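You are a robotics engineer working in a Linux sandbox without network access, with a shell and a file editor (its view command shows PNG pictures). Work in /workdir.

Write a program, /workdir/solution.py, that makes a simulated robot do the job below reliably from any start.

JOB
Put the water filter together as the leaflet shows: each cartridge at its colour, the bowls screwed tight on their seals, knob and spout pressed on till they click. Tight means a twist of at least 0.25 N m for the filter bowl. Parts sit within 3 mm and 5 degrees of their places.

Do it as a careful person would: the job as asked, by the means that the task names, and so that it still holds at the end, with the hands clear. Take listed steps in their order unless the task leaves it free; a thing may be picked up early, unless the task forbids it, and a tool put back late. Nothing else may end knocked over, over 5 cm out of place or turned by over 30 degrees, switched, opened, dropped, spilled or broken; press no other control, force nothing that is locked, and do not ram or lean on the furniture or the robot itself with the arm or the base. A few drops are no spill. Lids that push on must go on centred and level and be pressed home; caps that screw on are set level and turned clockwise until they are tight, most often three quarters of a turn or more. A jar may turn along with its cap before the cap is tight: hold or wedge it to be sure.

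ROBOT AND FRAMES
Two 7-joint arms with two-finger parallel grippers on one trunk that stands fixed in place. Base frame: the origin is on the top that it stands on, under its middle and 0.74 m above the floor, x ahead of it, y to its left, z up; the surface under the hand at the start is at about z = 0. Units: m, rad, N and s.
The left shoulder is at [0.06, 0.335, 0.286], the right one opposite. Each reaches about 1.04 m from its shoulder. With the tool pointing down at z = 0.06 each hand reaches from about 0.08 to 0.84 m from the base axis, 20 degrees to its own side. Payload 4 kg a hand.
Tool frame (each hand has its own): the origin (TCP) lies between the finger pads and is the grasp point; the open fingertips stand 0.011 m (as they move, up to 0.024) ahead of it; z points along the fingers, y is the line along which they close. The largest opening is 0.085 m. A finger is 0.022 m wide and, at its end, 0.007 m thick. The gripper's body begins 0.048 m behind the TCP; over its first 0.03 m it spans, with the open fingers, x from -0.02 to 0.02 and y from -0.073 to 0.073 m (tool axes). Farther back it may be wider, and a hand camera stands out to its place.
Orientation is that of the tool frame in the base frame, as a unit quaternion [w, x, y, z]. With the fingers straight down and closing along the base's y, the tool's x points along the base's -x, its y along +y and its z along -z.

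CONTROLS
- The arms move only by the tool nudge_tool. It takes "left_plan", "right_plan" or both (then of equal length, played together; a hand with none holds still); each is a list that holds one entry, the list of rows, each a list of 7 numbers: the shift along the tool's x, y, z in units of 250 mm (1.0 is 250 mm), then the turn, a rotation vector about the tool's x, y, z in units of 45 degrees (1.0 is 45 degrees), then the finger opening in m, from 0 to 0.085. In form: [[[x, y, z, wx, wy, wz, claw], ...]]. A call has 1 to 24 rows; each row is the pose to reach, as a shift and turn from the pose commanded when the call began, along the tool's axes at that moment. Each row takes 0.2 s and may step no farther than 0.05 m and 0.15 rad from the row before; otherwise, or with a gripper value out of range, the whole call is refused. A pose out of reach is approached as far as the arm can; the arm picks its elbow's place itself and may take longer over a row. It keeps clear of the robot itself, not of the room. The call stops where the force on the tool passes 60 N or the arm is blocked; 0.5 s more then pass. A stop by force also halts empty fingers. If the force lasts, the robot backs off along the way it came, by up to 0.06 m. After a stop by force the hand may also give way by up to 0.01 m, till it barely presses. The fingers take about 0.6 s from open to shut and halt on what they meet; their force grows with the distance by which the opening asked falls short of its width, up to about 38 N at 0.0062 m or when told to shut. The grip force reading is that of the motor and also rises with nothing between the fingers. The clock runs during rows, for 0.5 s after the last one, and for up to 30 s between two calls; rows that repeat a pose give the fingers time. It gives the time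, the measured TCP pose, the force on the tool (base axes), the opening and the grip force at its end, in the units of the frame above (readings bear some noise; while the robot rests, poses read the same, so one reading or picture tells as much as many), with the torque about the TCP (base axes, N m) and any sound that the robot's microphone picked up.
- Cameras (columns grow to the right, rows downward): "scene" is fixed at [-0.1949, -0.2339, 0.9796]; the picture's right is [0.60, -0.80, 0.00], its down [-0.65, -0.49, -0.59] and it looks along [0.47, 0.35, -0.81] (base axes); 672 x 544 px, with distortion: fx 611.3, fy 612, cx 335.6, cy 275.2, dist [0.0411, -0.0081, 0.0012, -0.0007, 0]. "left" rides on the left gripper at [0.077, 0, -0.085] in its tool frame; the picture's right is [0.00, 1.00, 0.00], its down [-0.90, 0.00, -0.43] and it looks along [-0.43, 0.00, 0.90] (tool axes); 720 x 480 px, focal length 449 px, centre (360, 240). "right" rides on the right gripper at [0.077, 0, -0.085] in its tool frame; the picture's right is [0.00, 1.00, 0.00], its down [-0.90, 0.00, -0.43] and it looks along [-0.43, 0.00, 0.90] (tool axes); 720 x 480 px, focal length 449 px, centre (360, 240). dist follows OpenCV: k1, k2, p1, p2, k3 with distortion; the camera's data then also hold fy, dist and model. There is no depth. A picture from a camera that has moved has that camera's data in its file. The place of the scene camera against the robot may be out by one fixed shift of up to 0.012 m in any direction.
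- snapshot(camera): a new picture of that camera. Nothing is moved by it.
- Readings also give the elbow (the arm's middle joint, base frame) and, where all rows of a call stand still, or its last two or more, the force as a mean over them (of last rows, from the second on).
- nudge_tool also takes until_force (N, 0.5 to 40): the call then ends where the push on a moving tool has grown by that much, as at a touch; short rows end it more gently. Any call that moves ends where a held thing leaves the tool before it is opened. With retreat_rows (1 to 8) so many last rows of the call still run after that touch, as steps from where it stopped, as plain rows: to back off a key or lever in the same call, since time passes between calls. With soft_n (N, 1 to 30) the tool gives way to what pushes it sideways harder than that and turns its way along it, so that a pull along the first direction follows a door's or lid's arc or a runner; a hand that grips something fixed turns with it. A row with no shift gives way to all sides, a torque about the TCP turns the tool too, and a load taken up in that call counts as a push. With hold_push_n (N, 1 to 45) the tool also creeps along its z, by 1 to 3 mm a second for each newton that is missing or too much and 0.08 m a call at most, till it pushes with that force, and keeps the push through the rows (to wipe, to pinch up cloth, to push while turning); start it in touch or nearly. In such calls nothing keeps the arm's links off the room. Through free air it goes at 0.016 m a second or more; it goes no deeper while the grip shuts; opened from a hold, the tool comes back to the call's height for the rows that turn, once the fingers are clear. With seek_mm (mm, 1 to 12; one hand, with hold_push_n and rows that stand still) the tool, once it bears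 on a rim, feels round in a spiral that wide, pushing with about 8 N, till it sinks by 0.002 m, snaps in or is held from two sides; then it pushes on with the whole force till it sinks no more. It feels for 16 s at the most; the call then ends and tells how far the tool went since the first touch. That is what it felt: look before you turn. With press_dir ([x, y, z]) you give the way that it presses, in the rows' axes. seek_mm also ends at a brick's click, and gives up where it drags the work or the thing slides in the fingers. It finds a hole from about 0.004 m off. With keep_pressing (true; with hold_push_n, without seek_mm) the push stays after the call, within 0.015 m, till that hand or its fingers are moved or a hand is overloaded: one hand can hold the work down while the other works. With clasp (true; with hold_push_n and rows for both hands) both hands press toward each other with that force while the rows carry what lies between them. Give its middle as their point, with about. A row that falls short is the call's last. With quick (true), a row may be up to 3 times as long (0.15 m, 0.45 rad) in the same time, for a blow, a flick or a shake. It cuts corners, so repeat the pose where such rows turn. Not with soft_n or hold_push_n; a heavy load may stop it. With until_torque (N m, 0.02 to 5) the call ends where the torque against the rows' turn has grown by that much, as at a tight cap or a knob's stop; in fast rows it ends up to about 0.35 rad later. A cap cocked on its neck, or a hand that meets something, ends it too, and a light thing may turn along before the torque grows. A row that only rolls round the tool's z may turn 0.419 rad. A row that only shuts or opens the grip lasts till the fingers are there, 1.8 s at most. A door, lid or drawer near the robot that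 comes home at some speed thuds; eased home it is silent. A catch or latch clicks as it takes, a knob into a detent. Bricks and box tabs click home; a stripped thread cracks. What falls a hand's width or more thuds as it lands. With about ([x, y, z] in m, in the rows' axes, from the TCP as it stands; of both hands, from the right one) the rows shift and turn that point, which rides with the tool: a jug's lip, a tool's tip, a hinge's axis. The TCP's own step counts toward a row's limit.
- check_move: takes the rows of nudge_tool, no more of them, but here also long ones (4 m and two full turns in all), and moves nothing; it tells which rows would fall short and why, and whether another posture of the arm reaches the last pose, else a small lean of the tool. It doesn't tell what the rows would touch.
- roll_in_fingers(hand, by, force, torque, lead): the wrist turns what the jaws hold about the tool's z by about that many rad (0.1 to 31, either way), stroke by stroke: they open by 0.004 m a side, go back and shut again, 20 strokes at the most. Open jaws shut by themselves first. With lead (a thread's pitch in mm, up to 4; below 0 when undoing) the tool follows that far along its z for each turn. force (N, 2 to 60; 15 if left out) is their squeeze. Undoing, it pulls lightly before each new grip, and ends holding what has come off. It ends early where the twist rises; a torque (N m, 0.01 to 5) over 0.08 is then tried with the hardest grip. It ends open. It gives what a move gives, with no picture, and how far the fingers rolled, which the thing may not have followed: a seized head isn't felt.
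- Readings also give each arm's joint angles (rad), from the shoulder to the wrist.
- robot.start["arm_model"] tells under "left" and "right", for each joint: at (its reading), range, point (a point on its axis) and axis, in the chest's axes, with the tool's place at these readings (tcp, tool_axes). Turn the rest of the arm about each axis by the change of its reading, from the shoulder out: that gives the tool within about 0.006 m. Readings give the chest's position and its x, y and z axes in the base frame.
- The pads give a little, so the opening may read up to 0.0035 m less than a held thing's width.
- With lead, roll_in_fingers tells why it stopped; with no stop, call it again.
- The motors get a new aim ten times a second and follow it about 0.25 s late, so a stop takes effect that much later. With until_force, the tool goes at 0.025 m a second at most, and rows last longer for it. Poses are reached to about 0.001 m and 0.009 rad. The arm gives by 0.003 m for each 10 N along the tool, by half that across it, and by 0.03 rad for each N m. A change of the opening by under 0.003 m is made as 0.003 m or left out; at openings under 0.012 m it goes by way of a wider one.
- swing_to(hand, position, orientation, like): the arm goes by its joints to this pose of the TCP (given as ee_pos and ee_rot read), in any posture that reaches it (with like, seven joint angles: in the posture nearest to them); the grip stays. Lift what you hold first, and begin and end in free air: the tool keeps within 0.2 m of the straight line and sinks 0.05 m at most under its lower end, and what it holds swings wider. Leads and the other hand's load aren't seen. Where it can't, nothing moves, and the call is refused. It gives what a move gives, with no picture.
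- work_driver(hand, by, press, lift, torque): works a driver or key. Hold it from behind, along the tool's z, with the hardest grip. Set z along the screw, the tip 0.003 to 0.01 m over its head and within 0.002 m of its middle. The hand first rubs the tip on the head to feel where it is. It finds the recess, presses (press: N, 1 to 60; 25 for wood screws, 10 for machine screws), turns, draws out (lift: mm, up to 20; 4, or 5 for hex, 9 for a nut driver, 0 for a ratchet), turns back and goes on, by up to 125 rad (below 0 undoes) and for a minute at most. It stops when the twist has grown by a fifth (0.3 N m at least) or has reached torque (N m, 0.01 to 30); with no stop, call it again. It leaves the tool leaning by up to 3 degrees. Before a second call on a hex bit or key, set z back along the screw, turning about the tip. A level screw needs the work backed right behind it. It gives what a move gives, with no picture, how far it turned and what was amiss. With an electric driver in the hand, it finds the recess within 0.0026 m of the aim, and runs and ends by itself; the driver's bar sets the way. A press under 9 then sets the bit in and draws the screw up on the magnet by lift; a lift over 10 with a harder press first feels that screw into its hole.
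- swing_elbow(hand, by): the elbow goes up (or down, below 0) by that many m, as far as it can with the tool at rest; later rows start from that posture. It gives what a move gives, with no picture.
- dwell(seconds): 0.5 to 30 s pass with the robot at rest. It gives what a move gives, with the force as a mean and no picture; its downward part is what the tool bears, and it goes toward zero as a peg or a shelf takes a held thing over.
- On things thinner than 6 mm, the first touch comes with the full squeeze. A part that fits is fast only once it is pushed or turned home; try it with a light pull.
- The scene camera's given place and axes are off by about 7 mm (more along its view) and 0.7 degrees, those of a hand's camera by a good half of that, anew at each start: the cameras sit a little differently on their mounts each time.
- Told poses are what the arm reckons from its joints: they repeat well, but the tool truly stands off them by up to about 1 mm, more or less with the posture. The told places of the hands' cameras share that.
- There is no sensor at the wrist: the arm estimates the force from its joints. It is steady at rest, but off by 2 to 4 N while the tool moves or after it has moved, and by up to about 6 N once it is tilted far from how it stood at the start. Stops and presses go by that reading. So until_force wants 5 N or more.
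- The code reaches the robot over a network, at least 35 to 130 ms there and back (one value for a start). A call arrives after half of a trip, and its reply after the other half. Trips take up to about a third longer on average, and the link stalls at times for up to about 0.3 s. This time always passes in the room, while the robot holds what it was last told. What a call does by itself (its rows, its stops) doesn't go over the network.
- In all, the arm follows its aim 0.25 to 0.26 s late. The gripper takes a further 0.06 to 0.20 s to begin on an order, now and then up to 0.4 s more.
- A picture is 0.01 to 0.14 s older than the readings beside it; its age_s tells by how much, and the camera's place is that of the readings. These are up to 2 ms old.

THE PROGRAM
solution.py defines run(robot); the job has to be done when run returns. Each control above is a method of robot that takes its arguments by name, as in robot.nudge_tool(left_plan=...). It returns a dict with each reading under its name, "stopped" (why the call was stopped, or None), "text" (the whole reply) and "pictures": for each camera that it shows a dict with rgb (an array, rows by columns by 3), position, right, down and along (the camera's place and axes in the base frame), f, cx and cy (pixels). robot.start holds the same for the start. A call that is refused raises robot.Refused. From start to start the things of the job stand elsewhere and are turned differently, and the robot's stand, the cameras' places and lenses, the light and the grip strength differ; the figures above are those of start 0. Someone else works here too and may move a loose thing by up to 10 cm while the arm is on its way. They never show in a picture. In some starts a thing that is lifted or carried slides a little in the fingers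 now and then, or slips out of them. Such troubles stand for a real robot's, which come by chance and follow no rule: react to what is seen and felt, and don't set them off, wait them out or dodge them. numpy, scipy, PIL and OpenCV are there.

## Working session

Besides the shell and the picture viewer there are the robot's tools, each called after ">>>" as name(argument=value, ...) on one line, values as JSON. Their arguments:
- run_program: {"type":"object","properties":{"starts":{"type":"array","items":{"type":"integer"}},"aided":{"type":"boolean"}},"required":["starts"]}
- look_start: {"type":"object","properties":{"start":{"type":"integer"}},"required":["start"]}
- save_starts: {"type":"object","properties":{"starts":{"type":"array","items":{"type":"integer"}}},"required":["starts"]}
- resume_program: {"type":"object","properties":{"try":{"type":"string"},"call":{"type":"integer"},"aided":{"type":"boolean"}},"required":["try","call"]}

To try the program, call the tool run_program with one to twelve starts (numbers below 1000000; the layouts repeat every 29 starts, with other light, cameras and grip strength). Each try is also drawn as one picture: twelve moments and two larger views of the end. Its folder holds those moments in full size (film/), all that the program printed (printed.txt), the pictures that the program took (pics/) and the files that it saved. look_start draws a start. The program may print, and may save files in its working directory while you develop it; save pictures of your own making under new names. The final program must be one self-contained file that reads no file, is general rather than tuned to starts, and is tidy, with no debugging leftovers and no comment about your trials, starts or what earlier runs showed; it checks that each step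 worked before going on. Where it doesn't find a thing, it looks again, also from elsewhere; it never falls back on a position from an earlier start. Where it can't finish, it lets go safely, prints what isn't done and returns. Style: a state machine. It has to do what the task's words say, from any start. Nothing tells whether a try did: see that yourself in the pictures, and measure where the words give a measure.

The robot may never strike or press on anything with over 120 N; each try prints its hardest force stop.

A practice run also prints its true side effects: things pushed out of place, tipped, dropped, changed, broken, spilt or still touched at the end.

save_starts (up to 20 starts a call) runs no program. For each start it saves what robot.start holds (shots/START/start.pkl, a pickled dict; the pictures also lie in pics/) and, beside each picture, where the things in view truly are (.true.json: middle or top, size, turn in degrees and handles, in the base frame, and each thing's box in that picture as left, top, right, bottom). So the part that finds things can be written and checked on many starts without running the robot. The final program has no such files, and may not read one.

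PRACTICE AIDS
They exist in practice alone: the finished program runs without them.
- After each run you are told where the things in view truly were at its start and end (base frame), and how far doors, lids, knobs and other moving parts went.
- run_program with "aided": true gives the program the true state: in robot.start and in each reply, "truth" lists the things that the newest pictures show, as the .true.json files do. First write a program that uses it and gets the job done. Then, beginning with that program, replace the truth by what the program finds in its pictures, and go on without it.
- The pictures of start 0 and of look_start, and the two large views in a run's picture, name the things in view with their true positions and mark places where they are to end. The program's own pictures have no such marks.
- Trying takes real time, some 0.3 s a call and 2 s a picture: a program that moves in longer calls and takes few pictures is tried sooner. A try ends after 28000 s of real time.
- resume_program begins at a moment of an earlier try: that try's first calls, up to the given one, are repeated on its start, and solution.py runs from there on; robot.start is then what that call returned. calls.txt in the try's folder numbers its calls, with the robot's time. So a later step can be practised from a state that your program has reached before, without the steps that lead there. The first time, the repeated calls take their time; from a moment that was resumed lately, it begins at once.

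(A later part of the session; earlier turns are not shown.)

```bash
cd /workdir; cat src/20_arm*
```

```text
# ---------------------------------------------------------------- the arms

FULL_OPENING = 0.085
NO_LOAD = np.zeros((0, 4))
LINK_RADII = np.array([0.055] * 4 + [0.064] + [0.055] * 5)
WRIST_BACK = 0.3095
DETOURS = (0.0, 0.0, 0.15, 0.3, 0.3, 0.5, 0.5)
CAMERA_MOUNT = pose([0.0768, 0.0, -0.0845], lean(-math.asin(0.43)) @ spin(np.pi / 2))
MAST = [Rod([0, 0, 0], [0, 0, 0.05], 0.052), Block(pose(), [-0.12, -0.03, 0.0], [0.06, 0.03, 0.125]),
        Rod([0.0, 0, 0.11], [-0.15, 0, 0.7], 0.024), Block(pose(), [-0.19, -0.08, 0.68], [-0.03, 0.08, 0.93])]


def fingertip(opening):
    """How far the fingertips stand ahead of the TCP."""
    side = max(opening / 2 - 0.0049, 0.0)
    return min(math.sqrt(0.0571 ** 2 - side ** 2) - 0.032, 0.024)


def hand_balls(opening):
    """Balls (x, y, z, radius) that fill the hand and the wrist; those of the fingertips come first."""
    tip, half = fingertip(opening), opening / 2
    pairs = [(x, half + 0.0035, tip - back, 0.0037) for x in (-0.008, 0.008) for back in (0.0037, 0.014)]
    pairs += [(x, half + 0.007, tip - 0.027, 0.007) for x in (-0.005, 0.005)]
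    pairs += [(0.0, half + 0.013, tip - 0.045, 0.016), (0.0, 0.033 + opening / 4, -0.062, 0.021),
              (0.0, 0.018, -0.069, 0.021), (0.0, 0.04, -0.095, 0.024), (0.052, 0.022, -0.17, 0.03)]
    balls = [(x, sign * y, z, r) for x, y, z, r in pairs for sign in (-1, 1)]
    balls += [(0.085, 0.0, -0.1, 0.028), (0.0, 0.0, -0.115, 0.042)]
    balls += [(0.0, 0.0, -back, 0.048) for back in (0.155, 0.205, 0.255, WRIST_BACK)]
    return np.array(balls)


class Chain:
    """The kinematics of one arm, for many postures at once."""

    def __init__(self, model, chest):
        self.rest = np.array(model["at"])
        self.low, self.high = np.array(model["range"]).T
        self.points = carry(chest, model["point"])
        self.axes = unit(np.array(model["axis"]) @ chest[:3, :3].T)
        self.tool = chest @ pose(model["tcp"], np.array(model["tool_axes"]).T)
        self.shoulder = np.append(self.points[0, :2], self.points[1, 2])
        self.cross = np.swapaxes(np.cross(self.axes[:, None], np.eye(3)), 1, 2)

    def forward(self, joints):
        """The tool's poses, and the joints' points and axes."""
        change = joints - self.rest
        sines, cosines = np.sin(change)[..., None, None], np.cos(change)[..., None, None]
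        turns = np.eye(3) + sines * self.cross + (1 - cosines) * (self.cross @ self.cross)
        points, axes = np.empty((2, len(joints), 7, 3))
        rotation, shift = np.eye(3), np.zeros(3)
        for j in range(7):
            points[:, j], axes[:, j] = rotation @ self.points[j] + shift, rotation @ self.axes[j]
            rotation = rotation @ turns[:, j]
            shift = points[:, j] - rotation @ self.points[j]
        return pose(shift, rotation) @ self.tool, points, axes

    def step(self, joints, goals, damping, pull=None):
        """One least-motion step toward the goals, and the error before it."""
        tool, points, axes = self.forward(joints)
        twist = turn_vector(goals[:, :3, :3] @ np.swapaxes(tool[:, :3, :3], 1, 2))
        error = np.concatenate([origin(goals) - origin(tool), 0.3 * twist], axis=1)
        moves = np.concatenate([np.cross(axes, origin(tool)[:, None] - points), 0.3 * axes], axis=2)
        free = np.zeros_like(joints) if pull is None else pull
        wanted = error - np.einsum("kj,kji->ki", free, moves)
        gram = np.swapaxes(moves, 1, 2) @ moves + damping ** 2 * np.eye(6)
        change = free + (moves @ np.linalg.solve(gram, wanted[..., None]))[..., 0]
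        return joints + change / np.maximum(np.abs(change).max(axis=1, keepdims=True) / 0.5, 1.0), norm(error)

    def solve(self, goals):
        """Elbow-up postures for tool poses, and the room left to their joints (negative out of reach)."""
        wrist = origin(goals) - WRIST_BACK * axis(goals)
        joints = np.tile([0.0, 0.4, 0.0, 1.7, 0.0, 1.0, 0.0], (len(goals), 1))
        joints[:, 0] = heading(wrist - self.shoulder) * np.sign(self.axes[0, 2])
        for count in range(26):
            tool, _, axes = self.forward(joints)
            upright = turn(least_turn(axis(tool), axis(goals)))
            roll = turn_vector(goals[:, :3, :3] @ np.swapaxes(upright @ tool[:, :3, :3], 1, 2))
            sense = np.sum(axes[:, 6] * axis(tool), axis=1)
            joints[:, 6] = wrap(joints[:, 6] + sense * np.sum(roll * axis(goals), axis=1))
            pull = -0.5 * joints * np.eye(7)[2] if count < 20 else None
            joints, error = self.step(joints, goals, 0.03 if count < 12 else 0.008, pull)
        return joints, np.where(error < 0.001, self.room(joints), -1.0)

    def follow(self, joints, paths):
        """The postures that the arm takes along paths (k, n, 4, 4), and how far it falls short."""
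        joints = np.broadcast_to(joints, (len(paths), 7))
        postures, short = np.empty(paths.shape[:2] + (7,)), np.empty(paths.shape[:2])
        for i in range(paths.shape[1]):
            for _ in range(3):
                joints, short[:, i] = self.step(joints, paths[:, i], 0.004)
                if short[:, i].max() < 0.0015:
                    break
            postures[:, i] = joints
        return postures, short

    def room(self, joints):
        """How far, in rad, postures are from the nearest end of a joint or from a stretched arm."""
        ends = np.minimum(joints - self.low, self.high - joints).min(axis=-1)
        return np.minimum(ends, (joints[..., 3] - 0.15) / 2)

    def link_balls(self, joints):
        """The centres of balls that fill the upper arm and the forearm."""
        points = self.forward(joints.reshape(-1, 7))[1]
        shares = np.linspace(0.25, 1.0, 5)[:, None]
        links = [points[:, a, None] + shares * (points[:, b, None] - points[:, a, None]) for a, b in ((1, 3), (3, 5))]
        return np.concatenate(links, axis=1).reshape(joints.shape[:-1] + (10, 3))

    def pedestal(self):
        return Rod(self.shoulder * [1, 1, 0], self.shoulder + 0.05 * UP, 0.052)

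    def column(self):
        """The pedestal with the upper arm standing on it."""
        return Rod(self.shoulder * [1, 1, 0], self.shoulder + 0.48 * UP, 0.062)

    def solids(self, joints):
        tool, points, _ = (part[0] for part in self.forward(joints[None]))
        return [self.pedestal(), Rod(points[1], points[3] + 0.05 * unit(points[3] - points[1]), 0.058),
                Rod(points[3], points[5] + 0.04 * unit(points[5] - points[3]), 0.055),
                Rod(points[5], carry(tool, [0, 0, -0.15]), 0.05),
                Block(tool, [-0.04, -0.075, -0.2], [0.11, 0.075, 0.02])]

    def arcs(self, start, goal, long_roll, progress):
        """Poses from start to goal whose wrist circles the shoulder, rolling the short or the long way."""
        wrists = [origin(end) - WRIST_BACK * axis(end) - self.shoulder for end in (start, goal)]
        bearings, radii = [heading(w) for w in wrists], [norm(w[:2]) for w in wrists]
        first, last = (spin(-bearing) @ end[:3, :3] for bearing, end in zip(bearings, (start, goal)))
        swing = least_turn(first[:, 2], last[:, 2])
        roll = turn_vector((turn(swing) @ first).T @ last)[2]
        roll -= long_roll * math.copysign(2 * np.pi, roll)
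        bearing = bearings[0] + progress * wrap(bearings[1] - bearings[0])
        axes = spin(bearing) @ turn(np.multiply.outer(progress, swing)) @ first @ spin(progress * roll)
        radius = radii[0] + progress * (radii[1] - radii[0])
        places = self.shoulder + radius[..., None] * axis(spin(bearing), 0) + WRIST_BACK * axis(axes)
        places[..., 2] = start[2, 3] + progress * (goal[2, 3] - start[2, 3])
        return pose(places, axes)


class Arm:
    """One arm of the robot: its readings and its moves."""

    def __init__(self, rig, name):
        start = rig.reading
        self.rig, self.name = rig, name
        self.chain = Chain(start["arm_model"][name], pose(start["chest position"], np.array(start["chest axes"]).T))
        self.opening = FULL_OPENING
        self.load = NO_LOAD
        self.lens = pose()
        self.parked = False

    def read(self, quantity):
        return np.array(self.rig.reading[f"{self.name}_{quantity}"], float)

    @property
    def tool(self):
        return pose(self.read("ee_pos"), Rotation.from_quat(np.roll(self.read("ee_rot"), -1)).as_matrix())

    @property
    def joints(self):
        return self.read("joint angles")

    @property
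    def width(self):
        return float(self.read("grip_width"))

    @property
    def other(self):
        return self.rig.arms[HANDS[1 - HANDS.index(self.name)]]

    def rows(self, poses):
        relative = inverse(self.tool) @ poses
        twists = turn_vector(relative[:, :3, :3])
        for i in range(1, len(twists)):
            around = twists[i] - 2 * np.pi * unit(twists[i])
            if norm(around - twists[i - 1]) < norm(twists[i] - twists[i - 1]):
                twists[i] = around
        table = np.column_stack([origin(relative) / 0.25, twists / (np.pi / 4), np.full(len(poses), self.opening)])
        return {f"{self.name}_plan": [table.tolist()]}

    def command(self, control, **arguments):
        try:
            reply = getattr(self.rig.robot, control)(**arguments)
        except self.rig.robot.Refused as refusal:
            raise Refusal(f"{control} was refused: {refusal}") from None
        if "left_ee_pos" in reply:
            self.rig.reading = reply
        self.rig.clicks += any(sound in str(reply.get("heard")) for sound in ("snap", "click"))
        if len(self.load) and "left the tool" in str(reply.get("stopped")):
            self.load = NO_LOAD
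            raise Slip(f"the part slipped out of the {self.name} hand")
        return reply

    def snapshot(self):
        return View(self.command("snapshot", camera=self.name)["pictures"][self.name], self)

    def nudge(self, poses, **options):
        return self.command("nudge_tool", **self.rows(poses), **options)

    def grip(self, opening):
        self.opening = float(np.clip(opening, 0.0, FULL_OPENING))
        self.nudge(self.tool[None])

    def push(self, force, **options):
        """Creeps straight down until it pushes with that force."""
        self.nudge(np.tile(self.tool, (5, 1, 1)), hold_push_n=force, press_dir=(-self.tool[2, :3]).tolist(), **options)

    def play(self, path, step=0.045, twist=0.135, **options):
        """Goes along a path in even rows; returns the reply of the last call."""
        path = np.concatenate([self.tool[None], path])
        lengths, angles = apart(path[:-1], path[1:])
        clock = np.append(0.0, np.cumsum(np.maximum(np.maximum(lengths / step, angles / twist), 1e-6)))
        count = math.ceil(clock[-1])
        where = np.interp(np.arange(1, count + 1) * clock[-1] / count, clock, np.arange(len(path)))
        index = np.minimum(where.astype(int), len(path) - 2)
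        poses = between(path[index], path[index + 1], where - index)
        for chunk in np.array_split(poses, math.ceil(count / 22)):
            reply = self.nudge(chunk, **options)
            if reply["stopped"] or "out of reach" in reply["text"]:
                break
        return reply

    def slide(self, goal, step=0.03, **options):
        return self.play(goal[None], step, 0.1, **options)

    def glide(self, goal):
        """Goes straight to a pose in free air, unless it is there."""
        distance, angle = apart(self.tool, goal)
        if distance > 0.003 or angle > 0.015:
            self.arrive(self.slide(goal, 0.04), goal, 0.012)

    def settle(self, goal):
        """Goes straight to a pose and takes up what is left over."""
        for _ in range(3):
            self.arrive(self.slide(goal), goal, 0.012)
            distance, angle = apart(self.tool, goal)
            if distance < 0.0006 and angle < 0.006:
                break

    def feel(self, goal, force=6):
        """Goes slowly toward a pose until it touches something; returns how far short of the pose it ends.

        The force reading wavers in motion, so a stop counts as a touch only if the push is still there at rest.
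        """
        free, back = self.read("contact_force"), unit(origin(self.tool) - origin(goal))
        for _ in range(3):
            reply = self.slide(goal, 0.004, until_force=force)
            if not reply["stopped"]:
                self.arrive(reply, goal)
            if not reply["stopped"] or (self.read("contact_force") - free) @ back > force / 2:
                break
        return float(apart(self.tool, goal)[0])

    def arrive(self, reply, goal, slack=0.006):
        if reply["stopped"]:
            raise Setback(f"the {self.name} hand was stopped: {reply['stopped']}")
        distance, angle = apart(self.tool, goal)
        if distance > slack or angle > 0.03 + 3 * slack:
            raise Setback(f"the {self.name} hand fell short by {distance:.3f} m and {angle:.2f} rad")

    def neighbours(self):
        """The mast, and the room that the other arm takes when it is parked."""
        other = self.other
        return MAST + (other.chain.solids(other.joints) if other.parked else [other.chain.column()])

    def hand_gap(self, tools, solids, opening=None, load=None):
        """The gap that the hand and its load keep to the solids and to the rest of the robot."""
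        balls = np.vstack([hand_balls(self.opening if opening is None else opening),
                           self.load if load is None else load])
        return clearance(carry(tools, balls[:, :3]), balls[:, 3], solids + self.neighbours() + [self.chain.pedestal()])

    def link_gap(self, postures, solids):
        return clearance(self.chain.link_balls(postures), LINK_RADII, solids + self.neighbours())

    def passable(self, path):
        """Whether the robot itself expects to get along the path."""
        picks = np.unique(np.linspace(0, len(path) - 1, 22).round().astype(int))
        return "fall short" not in self.command("check_move", **self.rows(path[picks]))["text"]

    def feasible(self, joints, paths, solids):
        """The postures along paths (k, n, 4, 4) from a posture, and which of them the arm can take."""
        postures, short = self.chain.follow(joints, paths)
        good = (short < 0.002) & (self.chain.room(postures) > min(0.04, np.min(self.chain.room(joints)) - 0.02))
        good &= self.link_gap(postures, solids) > min(0.005, np.min(self.link_gap(joints, solids)) - 0.002)
        good[:, 1:] &= np.abs(np.diff(postures, axis=1)).max(axis=2) < 0.6
        return postures, good

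    def routes(self, start, joints, goal, solids):
        """Yields clear paths of the tool from start to goal with their last postures, the lowest first."""
        clock = np.linspace(0.0, 1.0, 36)
        hump = np.clip(np.minimum(clock, 1 - clock) / 0.2, 0.0, 1.0)
        progress = np.array([np.clip((clock - a) / (1 - a - b), 0.0, 1.0)
                             for a, b in ((0, 0), (0.2, 0), (0, 0.2), (0.2, 0.2))])
        flat = np.concatenate([self.chain.arcs(start, goal, long_roll, progress) for long_roll in (0, 1)])
        ends = self.hand_gap(np.stack([start, goal]), solids) - 0.002
        away = [norm(origin(flat) - origin(end)) for end in (start, goal)]
        for climb in (0.0, 0.03, 0.06, 0.1, 0.15, 0.21, 0.28, 0.36):
            rise = hump * np.maximum(min(start[2, 3], goal[2, 3]) + climb - flat[..., 2, 3], 0.0)
            if climb and not rise.any():
                continue
            paths = raised(flat, rise)
            needed = np.minimum(0.022, np.minimum(*(end + 0.15 * np.maximum(far, rise - 0.08)
                                                    for end, far in zip(ends, away))))
            paths = paths[(self.hand_gap(paths, solids) >= needed).all(axis=1)]
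            if len(paths):
                postures, good = self.feasible(joints, paths, solids)
                effort = np.abs(np.diff(postures, axis=1)).sum(axis=(1, 2))
                for k in sorted(np.flatnonzero(good.all(axis=1)), key=lambda k: effort[k])[:2]:
                    yield paths[k], postures[k, -1]

    def exits(self, tool, joints, solids):
        """Straight ways from a pose out into free air: the poses and postures at their ends, and their costs."""
        inward = unit((self.chain.shoulder - origin(tool)) * [1, 1, 0])
        ways = unit([UP, -axis(tool), UP - 0.9 * axis(tool), UP + inward, UP - inward])
        lengths = np.array([0.0, 0.02, 0.04, 0.07, 0.1, 0.14, 0.18, 0.23, 0.28])
        tools = shifted(tool, ways[:, None] * lengths[:, None])
        postures, good = self.feasible(joints, tools, solids)
        gaps = self.hand_gap(tools, solids)
        good = np.logical_and.accumulate(good & (gaps > min(gaps[0, 0], 0.01) - 0.002), axis=1) & (gaps > 0.03)
        good[1:, 0] = False
        return tools[good], postures[good], (lengths + 0.05 * np.arange(len(ways))[:, None])[good]

    def swing_way(self, start, joints, goal, solids, detours=DETOURS):
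        """A clear swing of the joints: the pose at which it begins, its postures and the pose at its end; or None."""
        upright, room = self.chain.solve(goal[None])
        outs, firsts, out_costs = self.exits(start, joints, solids)
        ins, lasts, in_costs = self.exits(goal, upright[0], solids)
        pairs, chance = np.argsort(out_costs[:, None] + in_costs, axis=None), np.random.default_rng(0)
        for number, detour in enumerate(detours if room[0] > 0 and len(pairs) else ()):
            i, j = divmod(pairs[np.sort(chance.integers(len(pairs), size=30))] if number else pairs[:20], len(ins))
            vias = (firsts[i] + lasts[j]) / 2 + detour * chance.normal(size=(len(i), 7))
            postures = np.hstack([np.linspace(a, b, 16, axis=1) for a, b in ((firsts[i], vias), (vias, lasts[j]))])
            tools = self.chain.forward(postures.reshape(-1, 7))[0].reshape(len(i), -1, 4, 4)
            clear = (self.hand_gap(tools, solids) > 0.028) & (self.link_gap(postures, solids) > 0.012)
            for k in np.flatnonzero(clear.all(axis=1) & (self.chain.room(vias) > 0.05)):
                return outs[i[k]], [vias[k], lasts[j[k]]][not detour:], ins[j[k]]
        return None

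    def has_way(self, start, goal, solids):
        """Whether the arm, standing upright at start, would get to the goal."""
        joints = self.chain.solve(start[None])[0][0]
        return bool(self.swing_way(start, joints, goal, solids) or next(self.routes(start, joints, goal, solids), None))

    def swing(self, posture):
        """Goes by the joints, in legs short enough to keep to the even way between the two postures."""
        legs = np.linspace(self.joints, posture, math.ceil(np.abs(posture - self.joints)[:6].max()) + 1)[1:]
        for joints, tool in zip(legs, self.chain.forward(legs)[0]):
            turning = np.roll(Rotation.from_matrix(tool[:3, :3]).as_quat(), 1)
            self.arrive(self.command("swing_to", hand=self.name, position=origin(tool).tolist(),
                                     orientation=turning.tolist(), like=joints.tolist()), tool, 0.02)

    def travel(self, goal, solids, detours=DETOURS):
        """Takes the hand to a pose through free air; False if there is no way.

        Along a path of the tool the arm drifts from its upright posture; where it would go too far, it swings instead.
        If the robot refuses a swing, one with a wider detour is tried.
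        """
        things, solids = solids, solids + self.other.chain.solids(self.other.joints)
        routes = list(itertools.islice(self.routes(self.tool, self.joints, goal, solids), 2))
        upright, room = (item[0] for item in self.chain.solve(goal[None]))
        for strict in (True, False):
            for path, posture in routes:
                drifted = abs(posture[2]) > 0.7 or abs(posture[4] - upright[4]) > 1.3
                cramped = self.chain.room(posture) < min(room, 0.3) - 0.08
                if not (strict and (drifted or cramped)) and self.passable(path):
                    self.parked = False
                    self.arrive(self.play(path), goal, 0.04)
                    self.glide(goal)
                    return True
            if strict and (way := self.swing_way(self.tool, self.joints, goal, solids, detours)):
                self.parked = False
                self.glide(way[0])
                try:
                    for posture in way[1]:
                        self.swing(posture)
                except Refusal:
                    return self.travel(goal, things, detours[3:])
                self.glide(way[2])
                self.glide(goal)
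                return True
        return False

    def strain(self, tools, solids, opening, load=NO_LOAD, margin=0.002):
        """The cost of holding each row of poses (k, n, 4, 4), endless where it can't be, and the first postures."""
        cost, postures = np.full(len(tools), np.inf), np.zeros((len(tools), 7))
        wrists = norm(origin(tools) - WRIST_BACK * axis(tools) - self.chain.shoulder)
        able = np.flatnonzero(((wrists > 0.24) & (wrists < 0.74)).all(axis=1))
        gap = self.hand_gap(tools[able], solids, opening, load).min(axis=1)
        able, gap = able[gap > margin], gap[gap > margin]
        if len(able):
            joints, room = self.chain.solve(tools[able, 0])
            rest, short = self.chain.follow(joints, tools[able])
            room = np.minimum(room, np.where(short.max(axis=1) < 0.002, self.chain.room(rest).min(axis=1), -1.0))
            links = self.link_gap(rest, solids).min(axis=1)
            price = 3 * ramp(gap, 0.016, 0.0) + 2 * ramp(room, 0.35, 0.0) + ramp(links, 0.04, 0.0)
            price += self.rig.whim * self.rig.chance.random(len(able))
            cost[able], postures[able] = np.where((room > 0.045) & (links > 0.008), price, np.inf), joints
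        return cost, postures


class Rig:
    """The robot with its latest reading. Whim blurs the costs of poses, so that a second try goes another way."""

    def __init__(self, robot):
        self.robot, self.reading, self.clicks = robot, robot.start, 0
        self.whim, self.chance = 0.0, np.random.default_rng(0)
        self.arms = {name: Arm(self, name) for name in HANDS}
```

```bash
cd /workdir; cat src/60_job*
```

```text
# ---------------------------------------------------------------- the job

SURVEY = [((0.38, 0.28, 0.62), (0.32, 0.34, 0.0)), ((0.36, 0.08, 0.58), (0.3, 0.0, 0.0)),
          ((0.5, 0.2, 0.62), (0.62, 0.12, 0.0)), ((0.45, 0.27, 0.6), (0.6, 0.45, 0.0))]
RESTS = [(1.4, 0.48), (0.7, 0.52), (0.0, 0.5), (-0.1, 0.5), (-0.2, 0.5), (-0.35, 0.52)]
FAR_LOOKS = [(0.04, 0.36, 0.1), (0.06, 0.36, 0.35)]
NEAR_LOOKS = [(0.15, 0.15, 0.35), (0.15, 0.15, 0.35), (0.0, 0.17, 0.35), (-0.05, 0.17, 0.6)]
TIGHT = 0.55
MOST_TRIES = 12


class Step:
    """One line of the leaflet: a kind of part and its place on the head."""

    def __init__(self, name, kind, place):
        self.name, self.kind, self.place = name, kind, place
        self.part, self.done, self.tries, self.clicks = None, False, 0, 0


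class Job:
    """A state machine: each state is a method that returns the next one. A setback leads to recover."""

    def __init__(self, robot):
        self.rig = Rig(robot)
        self.arms = list(self.rig.arms.values())
        self.scene = Scene(self.rig)
        self.views, self.head_views, self.heads, self.steps, self.unseen = [], {}, {}, [], None
        self.rough = list(self.arms)
        self.step = self.move = None
        self.setbacks = 0

    def run(self):
        state = self.survey
        while state:
            try:
                state = state()
            except Setback as setback:
                print(f"Setback in {state.__name__}: {setback}.")
                self.setbacks += 1
                if self.step:
                    self.step.part.troubles += 1
                if isinstance(setback, Slip):
                    self.dropped()
                state = self.recover if self.setbacks < 60 else self.finish

    def dropped(self):
        """A part that has slipped out over its place may have fallen into it; any other is lost."""
        part, move = self.step.part, self.move
        held = move.arm.tool @ inverse(move.grasp)
        self.scene.lose(part, carry(held, part.kind.middle) * [1, 1, 0])
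        if self.on_head(held) and self.on_head(move.target) and part.kind is not SPOUT:
            part.frame, part.seated = move.target, True

    # ------------------------------------------------------------ getting about

    def park(self, arm):
        """Puts an arm up and out of the other's way."""
        solids, outward = self.scene.solids(), np.sign(arm.chain.shoulder[1])
        for bearing, height in RESTS:
            foot = pose(arm.chain.shoulder * [1, 1, 0], spin(outward * bearing))
            rest = foot @ pose([0.32, 0.0, height], spin(np.pi) @ DOWNWARD)
            if not arm.parked and arm.hand_gap(rest, solids) > 0.02:
                arm.parked = arm.travel(rest, solids)
        if not arm.parked:
            raise Setback(f"the {arm.name} arm finds no way to a resting place")

    def go(self, arm, goal, without=None):
        self.park(arm.other)
        if not arm.travel(goal, self.scene.solids(without)):
            raise Setback(f"the {arm.name} hand has no clear way")

    def look(self, arms, target, distance, slant_wanted, earlier=(), variety=0.0):
        """A picture of a point by the first arm that can take one, from another side than the earlier ones.

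        What the other hand holds is seen from its side, along the line on which the fingers close.
        """
        solids, holders = self.scene.solids(), [arm for arm in self.arms if len(arm.load)]
        cameras, slants, spans = viewpoints(target, distance)
        wish = 2 * np.abs(slants - slant_wanted) + 2 * (spans / distance - 1)
        sights = unit(origin(cameras) - target)
        if earlier:
            aside = [np.arccos(np.clip(sights @ unit(origin(view.camera) - target), -1, 1)) for view in earlier]
            turned = [apart(cameras, view.camera)[1] for view in earlier]
            wish += 4 * ramp(np.min(aside, axis=0), 0.5, 0.0) + variety * ramp(np.min(turned, axis=0), 1.2, 0.0)
        for holder in holders:
            solids = solids + holder.chain.solids(holder.joints)
            wish += 5 * (1 - np.abs(sights @ axis(holder.tool, 1)))
        hiding = [solid for solid in solids + MAST if solid.distance(target) > 0.012 and solid.bound < 0.5]
        lines = target + sights[:, None] * np.linspace(0.04, distance, 8)[:, None]
        wish += 4 * ramp(clearance(lines, 0.0, hiding), 0.03, 0.0)
        tools = cameras @ inverse(CAMERA_MOUNT)
        for arm in arms:
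            strain, postures = arm.strain(tools[:, None], solids, FULL_OPENING, margin=0.02 + 0.02 * len(holders))
            cost = wish + strain + 0.2 * np.abs(postures - arm.joints).sum(axis=1)
            for i in np.argsort(cost)[:min(6, np.isfinite(cost).sum())]:
                if not holders:
                    self.park(arm.other)
                arm.opening = FULL_OPENING
                if arm.travel(tools[i], solids):
                    return arm.snapshot()
        raise Setback("no camera can be brought to see the place")

    def handiest(self, *points):
        """The arms, the one that reaches the points more easily first."""
        def cost(arm):
            stretch = max(abs(norm((point - arm.chain.shoulder)[:2]) - 0.36) for point in points)
            return stretch + 0.06 * arm.parked + 0.3 * self.rig.whim * self.rig.chance.random()

        return sorted(self.arms, key=cost)

    def withdraw(self, arm, height):
        """Lifts a hand straight up, or else back along its fingers."""
        if arm.tool[2, 3] < height:
            solids, rise = self.scene.solids(self.step and self.step.part), height - arm.tool[2, 3]
            for goal in (raised(arm.tool, rise), backed(arm.tool, min(rise, 0.08))):
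                path = between(arm.tool, goal, np.linspace(0.0, 1.0, 6))
                gaps = arm.hand_gap(path, solids)
                if gaps.min() > min(gaps[0], 0.004) - 0.002 and arm.passable(path):
                    arm.slide(goal)
                    return

    def spot(self, arm, height=0.0):
        """The present step's place on the head, as this arm measures it."""
        return self.heads[arm] @ pose(self.step.place + height * UP)

    # ------------------------------------------------------------ states that take stock

    def survey(self):
        """Pictures from high up, until they show the head and the leaflet."""
        scene, arms = self.scene, sorted(self.arms, key=lambda arm: -abs(arm.tool[1, 3]))
        scene.head = scene.leaflet = None
        for number, stop in enumerate(SURVEY):
            for arm in arms:
                side = [1, np.sign(arm.chain.shoulder[1]), 1]
                if number:
                    arm.other.travel(camera_over(*(np.array(SURVEY[0]) * side * [1, -1, 1])), scene.solids())
                if arm.travel(camera_over(*(np.array(stop) * side)), scene.solids()):
                    self.views.append(arm.snapshot())
                if number and (head := find_head(self.views)) is not None:
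                    scene.head, scene.leaflet = head, find_leaflet(self.views, head)
                    if scene.leaflet is not None:
                        return self.take_stock
        raise Setback("the head and the leaflet were not both found")

    def calibrate(self, arm, stops):
        """A hand looks at the head from several sides, which tells where the head is and how the camera sits."""
        views = self.head_views.setdefault(arm, [])
        for x, distance, tilt in stops:
            try:
                views.append(self.look([arm], carry(self.scene.head, [x, 0.0, 0.05]), distance, tilt, views, 3.0))
            except Setback as setback:
                print(f"The {arm.name} hand leaves out a look at the head: {setback}.")
        if len(views) < 2:
            raise Setback(f"the {arm.name} camera can't be brought to see the head")
        head = self.heads.get(arm, fit(views[:1], HEAD_STAGES, self.scene.head, FLAT_PLAY)[0])
        for _ in range(2):
            head, share = fit(views, HEAD_STAGES, pose(origin(head) * [1, 1, 0], head[:3, :3]),
                              [0.01, 0.01, 0.0002, 0.0, 0.0, 0.03], calibrate=True)
        if share < 0.65:
            views.clear()
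            raise Setback(f"the {arm.name} camera's pictures of the head don't agree")
        self.heads[arm] = self.scene.head = head
        return views

    def take_stock(self):
        """Reads the necks' colours, lists the steps, and notes the parts that the pictures so far show."""
        for arm in self.handiest(origin(self.scene.head)):
            self.views += self.calibrate(arm, FAR_LOOKS)
        colours = neck_colours(self.views, self.scene.head)
        if colours is None:
            raise Setback("the necks' colours can't be told")
        necks = sorted(colours, key=lambda colour: -norm(carry(self.scene.head, colours[colour])))
        self.steps = [Step(f"{kind.name} at the {colour} neck", kind, colours[colour])
                      for kinds in ([SEAL] * 3, [CARTRIDGES[colour] for colour in necks], [BOWL] * 3)
                      for kind, colour in zip(kinds, necks)]
        self.steps += [Step("knob", KNOB, STEM), Step("spout", SPOUT, SOCKET)]
        self.scene.update(self.views)
        self.unseen = self.scene.cells()
        for view in self.views:
            self.unseen = self.unseen[~view.shows(self.unseen, 0.06)]
        self.views.clear()
        return self.search

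    def search(self):
        """Looks for the lost parts: from two sides where there is a hint of one, else all over the table."""
        scene = self.scene
        last = max(scene.hints, key=lambda hint: hint[0], default=(0.0, None, origin(scene.head)))[2]
        for number, tilt in enumerate((0.15, 0.5, 0.3)):
            if number == 1:
                scene.doubt()
            self.rig.whim = float(number)
            unseen, self.unseen, visited = scene.cells() if self.unseen is None else self.unseen, None, []
            while scene.lost() and len(unseen):
                wanted = [part.kind for part in scene.lost()]
                hints = [(merit, place) for merit, kind, place in scene.hints
                         if kind in wanted and all(norm(place - other) > 0.05 for other in visited)]
                if hints:
                    target, looks = max(hints, key=lambda hint: hint[0])[1], [(0.32, tilt), (0.32, 0.6)]
                    visited.append(target)
                else:
                    company = (norm(unseen[:, None] - unseen) < 0.15).sum(axis=1)
                    target, looks = unseen[np.argmax(company - 45 * norm(unseen - last))], [(0.4, tilt)]
                unseen, views = unseen[norm(unseen - target) > 0.08], []
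                with contextlib.suppress(Setback):
                    for distance, slant_wanted in looks:
                        views.append(self.look(self.handiest(target), target, distance, slant_wanted, views))
                        unseen = unseen[~views[-1].shows(unseen, 0.06)]
                if views:
                    scene.update(views, SURE - 0.05 * number)
        self.rig.whim = 0.0
        return self.finish if scene.lost() else self.choose

    def look_closer(self):
        """Once all that stands on the table is known, a hand can go near the head and measure finely."""
        arm = min(self.rough, key=lambda arm: arm.parked)
        self.calibrate(arm, NEAR_LOOKS).clear()
        self.rough.remove(arm)
        return self.choose

    def choose(self):
        """Takes up the first step that is not done, with the nearest loose part of its kind."""
        if self.scene.lost():
            return self.search
        self.scene.hints.clear()
        if self.rough:
            return self.look_closer
        step = next((step for step in self.steps if not step.done), None)
        if step is None or step.tries >= MOST_TRIES:
            return self.finish
        self.step, self.rig.whim = step, min(0.5 * max(step.tries - 1, 0), 2.0)
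        step.tries += 1
        if step.part and step.part.seated:
            return self.check
        place = carry(self.scene.head, step.place)
        step.part = min((part for part in self.scene.parts if part.kind is step.kind and not part.seated),
                        key=lambda part: norm(part.middle - place) + 0.3 * part.troubles - 0.7 * (part is step.part))
        return self.examine

    def examine(self):
        """Measures the part from two sides, or from more while the pictures leave a doubt."""
        scene, part, kind = self.scene, self.step.part, self.step.kind
        arms, views, place = self.handiest(part.middle, carry(scene.head, self.step.place)), [], part.middle
        for tilt in (0.2, 0.6, 0.7, 0.45):
            views.append(self.look(arms, part.middle, 0.24 + kind.length / 2, tilt, views))
            scene.update(views[-1:])
            if scene.lost() or norm(part.middle - place) > 0.025:
                return self.choose
            if len(views) > 1:
                if kind in (SEAL, SPOUT):
                    scene.follow_board(views)
                merit, frame, sure = measure(views, kind, part.frame, scene.clutter(part))
                part.frame = scene.borne(frame) if kind is SEAL else frame
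                if sure and merit > SURE:
                    break
        if merit < LIKELY:
            scene.lose(part)
            raise Setback(f"the pictures of the {kind.name} don't agree")
        return self.loosen if kind is SEAL and scene.on_boss(part.frame) else self.plan

    # ------------------------------------------------------------ states that move a part

    def approach(self, arm, frame, grasp, opening, deeper=0.0):
        """Brings the open fingers round a part, after a last look at it; returns its frame."""
        part, kind = self.step.part, self.step.kind
        arm.opening = opening
        self.go(arm, backed(frame @ grasp, APPROACH[-1]))
        view, clutter = arm.snapshot(), self.scene.clutter(part)
        if in_sight(view, kind, frame, clutter) > 0.35:
            if (offset := offset_from(view, kind, frame, clutter)) is None:
                raise Setback(f"the {kind.name} is not where it was")
            frame = part.frame = shifted(frame, offset)
        arm.settle(backed(frame @ grasp, APPROACH[-1] - 0.01))
        if arm.feel(backed(frame @ grasp, -deeper)) > 0.004 + deeper:
            raise Setback(f"the fingers met something on their way to the {kind.name}")
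        if self.rig.reading["stopped"]:
            arm.slide(backed(arm.tool, 0.001))
        return frame

    def loosen(self):
        """A seal hugs its boss too closely to be pinched, so it is first rocked half off."""
        part = self.step.part
        flat = pose(origin(part.frame) * [1, 1, 0] + SHOULDER * UP)
        paths, costs = prying(flat, self.scene.board)
        poses = np.concatenate([backed(paths[:, 0], APPROACH[:0:-1]), paths, raised(paths[:, -1:], 0.04)], axis=1)
        solids, options = self.scene.solids(part), []
        for arm in self.arms:
< truncated lines 287-345 >
...ift)
            costs += arm.strain(paths, solids, 0.0)[0]
            path = paths[np.argmin(costs)]
            if np.isfinite(costs.min()) and arm.has_way(arm.tool, path[0], self.scene.solids()):
                break
        else:
            raise Setback(f"no hand can get at the {part.kind.name}")
        arm.opening = 0.0
        self.go(arm, path[0])
        if 0.002 < arm.feel(raised(path[1], -0.012)) < 0.024:
            arm.play(raised(path[1:-1], arm.tool[2, 3] - path[1, 2, 3] - 0.003), 0.005)
            part.frame = shifted(part.frame, shift)
        arm.slide(raised(arm.tool, 0.05), 0.015)
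        return self.choose

    def has_way(self, move, solids):
        """Whether the hand would get to the part, and on with it."""
        arm, kind = move.arm, self.step.kind
        grasp, opening = move.source @ move.grasp, arm.opening
        arm.opening = HANDLING[kind].opening
        able = arm.has_way(arm.tool, backed(grasp, APPROACH[-1]), solids + kind.solids(move.source))
        arm.load = held_balls(kind, move.grasp)
        able = able and arm.has_way(raised(grasp, move.lift), raised(move.target @ move.grasp, move.drop), solids)
        arm.opening, arm.load = opening, NO_LOAD
        return able

    def holds(self, arm):
        return np.abs(arm.width - HANDLING[self.step.kind].widths).min() < 0.0035

    def grips(self, arm):
        """Shuts the fingers; returns whether they have met the part."""
        arm.grip(HANDLING[self.step.kind].widths[0] - 0.009)
        return self.holds(arm)

    def pick(self):
        move, kind = self.move, self.step.kind
        arm, handling = move.arm, HANDLING[kind]
        frame = self.approach(arm, move.source, move.grasp, handling.opening, 0.003 * (kind is SEAL))
        if not self.grips(arm):
            raise Setback(f"the fingers closed to {arm.width:.3f} m, which is not the {kind.name}")
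        move.grasp = centred(inverse(frame) @ arm.tool, move.grasp)
        arm.load = held_balls(kind, move.grasp)
        lifted, self.step.clicks = raised(arm.tool, move.lift), self.rig.clicks
        if kind is SPOUT and self.scene.in_holder(frame):
            self.draw_out(arm, drawing(frame, 0.03) @ move.grasp)
        arm.arrive(arm.slide(lifted, 0.015), lifted)
        return self.bring

    def draw_out(self, arm, path):
        """Takes the spout out of its holder, and sees that the board stays behind."""
        arm.settle(path[0])
        arm.arrive(arm.play(path, 0.004), path[-1])
        if hangs(arm.snapshot(), self.scene.board, 0.03):
            arm.play(path[::-1], 0.004)
            self.let_go(arm)
            raise Setback("the board came up with the spout")

    def bring(self):
        move, kind, arm = self.move, self.step.kind, self.move.arm
        if self.on_head(move.target):
            move.target = self.heads[arm] @ inverse(self.scene.head) @ move.target
        self.go(arm, raised(move.target @ move.grasp, move.drop), self.step.part)
        if not self.holds(arm):
            arm.load = NO_LOAD
            raise Slip(f"the {kind.name} is no longer in the fingers")
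        return self.lower

    def on_head(self, frame):
        return norm((origin(frame) - carry(self.scene.head, self.step.place))[:2]) < 0.01

    def side_view(self, arm, frame):
        """The other hand's picture of what a hand holds, in the holder's measure of the room; None if there is none."""
        with contextlib.suppress(Setback):
            view = self.look([arm.other], carry(frame, 0.04 * UP), 0.27, 0.85)
            view.move(self.heads[arm] @ inverse(self.heads[arm.other]))
            return view
        return None

    def measure_hold(self, arm, picked, from_aside):
        """The hand's pose in the held part's frame, as the pictures show it."""
        kind, held, views = self.step.kind, arm.tool @ inverse(picked), [arm.snapshot()]
        if from_aside and (view := self.side_view(arm, held)):
            views.append(view)
        seen = inverse(fit_in_hand(views, arm.tool, kind, held, self.move.source @ picked)) @ arm.tool
        return seen if kind is SEAL else centred(seen, picked)

    def sink(self, arm, goal):
        """Lowers the held part until it bears on something; returns whether that is at the goal's height."""
        kind, height = self.step.kind, arm.feel(raised(goal, -0.012)) - 0.012
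        if height > HANDLING[kind].slack and kind in (KNOB, SPOUT) and self.on_head(self.move.target):
            arm.push(10, seek_mm=4)
            height = arm.tool[2, 3] - goal[2, 3]
        return -0.008 < height < HANDLING[kind].slack

    def lower(self):
        """Measures how the part sits in the fingers, lowers it until it rests, and lets go."""
        move, part, kind, arm = self.move, self.step.part, self.step.kind, self.move.arm
        picked = move.grasp
        for number, aside in enumerate((0.0, 0.0, 0.0025, -0.0025)):
            move.grasp = self.measure_hold(arm, picked, kind is SPOUT or number)
            goal = move.target @ move.grasp
            goal = shifted(goal, aside * unit(np.cross(axis(goal, 1), UP)))
            hover = raised(goal, move.drop + 0.01 - HOVER)
            if arm.hand_gap(np.stack([hover, goal]), self.scene.solids(part), load=NO_LOAD).min() < -0.006:
                raise Setback(f"the {kind.name} has slid too far in the fingers")
            arm.settle(hover)
            if self.sink(arm, goal):
                break
            arm.settle(raised(goal, move.drop))
        else:
            raise Setback(f"the {kind.name} does not go down into its place")
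        part.frame, part.seated = move.target, self.on_head(move.target)
        if kind is SPOUT and part.seated:
            ready = apart(move.target, self.spot(arm) @ GOOSENECK)[1] < 0.05 and move.grasp[2, 3] > 0.11
            part.seated = ready and self.press(arm)
        self.let_go(arm)
        if kind is SEAL and self.grips(arm):
            return self.shed
        return self.check if part.seated else self.choose

    def shed(self):
        """A seal can cling to the inner finger. It is then levered off against the table, more steeply each time."""
        arm, part, grasp = self.move.arm, self.step.part, self.move.grasp
        part.seated = False
        for tip in (0.12, 0.2, 0.3, 0.4):
            arm.load, held = held_balls(SEAL, grasp), arm.tool @ inverse(grasp)
            goal = self.over_table(arm, pose(origin(held), spin(heading(axis(held, 0))) @ lean(-tip)))
            if goal is None:
                raise Setback("the seal clings to a finger")
            arm.settle(raised(goal, 0.003))
            arm.load = NO_LOAD
            arm.grip(HANDLING[SEAL].opening)
            arm.feel(raised(goal, -0.006 - 2 * SEAL.radius * tip))
            self.let_go(arm)
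            if not self.grips(arm):
                break
        self.scene.lose(part, origin(goal @ inverse(grasp)))
        return self.choose

    def over_table(self, arm, held):
        """Brings the held part, tilted as in that frame, over a bare place; returns the tool's pose down there."""
        part, kind, solids = self.step.part, self.step.kind, self.scene.solids(self.step.part)
        spots = self.scene.free_spots(part, origin(held), 8)
        for frame, spot in itertools.product(pose(axes=spin([0.0, 1.2, -1.2])) @ held, spots):
            goal = kind.set_on(frame, spot) @ self.move.grasp
            roomy = arm.hand_gap(goal, solids[1:], HANDLING[kind].opening) > 0.008
            if roomy and arm.travel(raised(goal, 0.035), solids):
                return goal
        return None

    def let_go(self, arm):
        arm.load = NO_LOAD
        arm.grip(HANDLING[self.step.kind].opening + 0.005 * (self.step.kind is SEAL))
        arm.slide(backed(arm.tool, APPROACH[-1]), 0.02)

    # ------------------------------------------------------------ states that make a part fast

    def check(self):
        """Sees that the part sits at its place; one that doesn't is loose again, or lost."""
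        step, part, kind = self.step, self.step.part, self.step.kind
        if kind is BOWL:
            return self.screw
        home, views = self.scene.head @ pose(step.place + HANDLING[kind].home * UP) @ GOOSENECK, []
        clutter = self.scene.clutter(part, on_head=True)
        for tilt in (0.3, 0.55):
            arms, distance = self.handiest(origin(home)), 0.21 + kind.length / 2
            views.append(self.look(arms, carry(home, kind.middle), distance, tilt, views))
            home = self.spot(views[-1].arm, HANDLING[kind].home) @ GOOSENECK
            if sits(views[-1], kind, home, clutter):
                part.frame, step.done = home, kind is not KNOB
                return self.snap_on if kind is KNOB else self.choose
        frame, share = max((refit(views, kind, raised(home, rise), 0.007, clutter) for rise in (0.0, 0.01, 0.02)),
                           key=lambda item: item[1])
        self.scene.lose(part, origin(home))
        part.frame = frame if share > 0.5 else None
        raise Setback(f"the {step.name} does not sit right")

    def over_place(self, height, opening):
        """Brings a hand upright over the step's place, to that height of its TCP; returns the arm and its pose."""
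        solids, options = self.scene.solids(), []
        for arm in self.arms:
            tools = self.spot(arm, height) @ SPINS @ pose(axes=DOWNWARD)
            strain, postures = arm.strain(raised(tools[:, None], np.array([0.0, -0.01, 0.03])),
                                          self.scene.solids(self.step.part), opening)
            way = np.abs(postures - arm.joints).sum(axis=1)
            cost = strain + 0.15 * way + 0.2 * np.abs(postures[:, 6]) + 0.6 * arm.parked
            options += [(cost[i], arm, tools[i]) for i in np.flatnonzero(np.isfinite(cost))]
        for _, arm, tool in sorted(options, key=lambda option: option[0])[:8]:
            self.park(arm.other)
            arm.opening = opening
            if arm.travel(raised(tool, 0.03), solids):
                return arm, tool
        raise Setback(f"no hand gets upright over the {self.step.name}")

    def top_at(self, arm, tool, expected):
        """Feels with the shut fingertips for the top of what is at the step's place."""
        level = self.spot(arm)[2, 3] + fingertip(0.0)
        arm.settle(raised(tool, level + expected + 0.016 - tool[2, 3]))
        arm.grip(0.0)
        arm.feel(raised(tool, level + expected - 0.008 - tool[2, 3]))
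        return arm.tool[2, 3] - level

    def screw(self):
        """Turns the bowl down from above until it is tight, and feels that it has gone all the way."""
        step, handling = self.step, HANDLING[BOWL]
        arm, tool = self.over_place(handling.seat[2, 3] + 0.089, handling.opening + 0.006)
        there = arm.feel(tool) < 0.004 and self.grips(arm)
        arm.grip(handling.opening + 0.006)
        if not there:
            self.scene.lose(step.part)
            raise Setback("the bowl is not on its neck")
        tight = False
        for _ in range(4):
            reply = arm.command("roll_in_fingers", hand=arm.name, by=12, force=20, torque=TIGHT, lead=3)
            if tight := "twist" in str(reply["stopped"]):
                break
        arm.opening = handling.opening
        arm.slide(raised(arm.tool, 0.045))
        home = handling.home + BOWL.length
        top = self.top_at(arm, pose(origin(tool), spin(heading(-axis(arm.tool, 0))) @ DOWNWARD), home)
        arm.slide(raised(arm.tool, 0.03))
        if not tight or abs(top - home) > 0.0022:
            print(f"The {step.name} is not tight; its top stands {top - home:.4f} m high.")
            return self.unscrew
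        step.part.frame, step.done = self.spot(arm, handling.home), True
        return self.choose

    def unscrew(self):
        """Undoes a bowl that has not gone home, and sets it level on its thread again."""
        handling = HANDLING[BOWL]
        arm, tool = self.over_place(handling.seat[2, 3] + 0.083, handling.opening + 0.006)
        arm.feel(tool)
        arm.command("roll_in_fingers", hand=arm.name, by=-26, force=30, lead=-3)
        self.grips(arm)
        level = pose([*origin(tool)[:2], arm.tool[2, 3]], spin(heading(-axis(arm.tool, 0))) @ DOWNWARD)
        arm.slide(raised(level, 0.006), 0.004)
        arm.feel(raised(level, -0.012))
        self.let_go(arm)
        return self.choose

    def press(self, arm):
        """Pushes straight down, harder and harder; returns whether the part has clicked home."""
        for force in (12, 18, 24, 30, 37, 45, 45):
            if self.rig.clicks == self.step.clicks:
                arm.push(force)
        if self.rig.clicks == self.step.clicks:
            arm.slide(raised(arm.tool, -0.017), 0.002)
        return self.rig.clicks > self.step.clicks

    def snap_on(self):
        home = HANDLING[KNOB].home + KNOB.length
        arm, tool = self.over_place(home + fingertip(0.0) + 0.012, 0.0)
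        if abs(self.top_at(arm, tool, home) - home) > 0.004:
            self.scene.lose(self.step.part)
            raise Setback("the knob is not on its stem")
        self.step.done = self.press(arm)
        arm.slide(raised(arm.tool, 0.04))
        return self.choose

    # ------------------------------------------------------------ states that end something

    def recover(self):
        """Puts down what is held, gets the hands up, and goes on from what is known."""
        for arm in self.arms:
            if len(arm.load):
                self.put_down(arm)
            elif not arm.parked and self.step:
                arm.grip(max(arm.opening, HANDLING[self.step.kind].opening))
            self.withdraw(arm, 0.2)
        return self.choose if self.steps else self.survey if self.scene.leaflet is None else self.take_stock

    def put_down(self, arm):
        """Sets the held part on a bare place of the table, as it hangs in the hand."""
        part, kind = self.step.part, self.step.kind
        if not part.seated:
            if (goal := self.over_table(arm, arm.tool @ inverse(self.move.grasp))) is not None:
                arm.feel(raised(goal, -0.015))
            self.scene.lose(part, carry(arm.tool @ inverse(self.move.grasp), kind.middle) * [1, 1, 0])
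        self.let_go(arm)

    def finish(self):
        """Gets the hands clear and tells what is left."""
        for arm in self.arms:
            try:
                if len(arm.load):
                    self.put_down(arm)
                self.withdraw(arm, 0.2)
                self.park(arm)
            except Setback as setback:
                print(f"The {arm.name} hand stays where it is: {setback}.")
        undone = [step.name for step in self.steps if not step.done] if self.steps else ["the whole assembly"]
        undone += [f"finding the {part.kind.name}" for part in self.scene.lost() if self.steps]
        print("Not done: " + ", ".join(undone) + "." if undone else "The water filter is put together.")


def run(robot):
    Job(robot).run()
```

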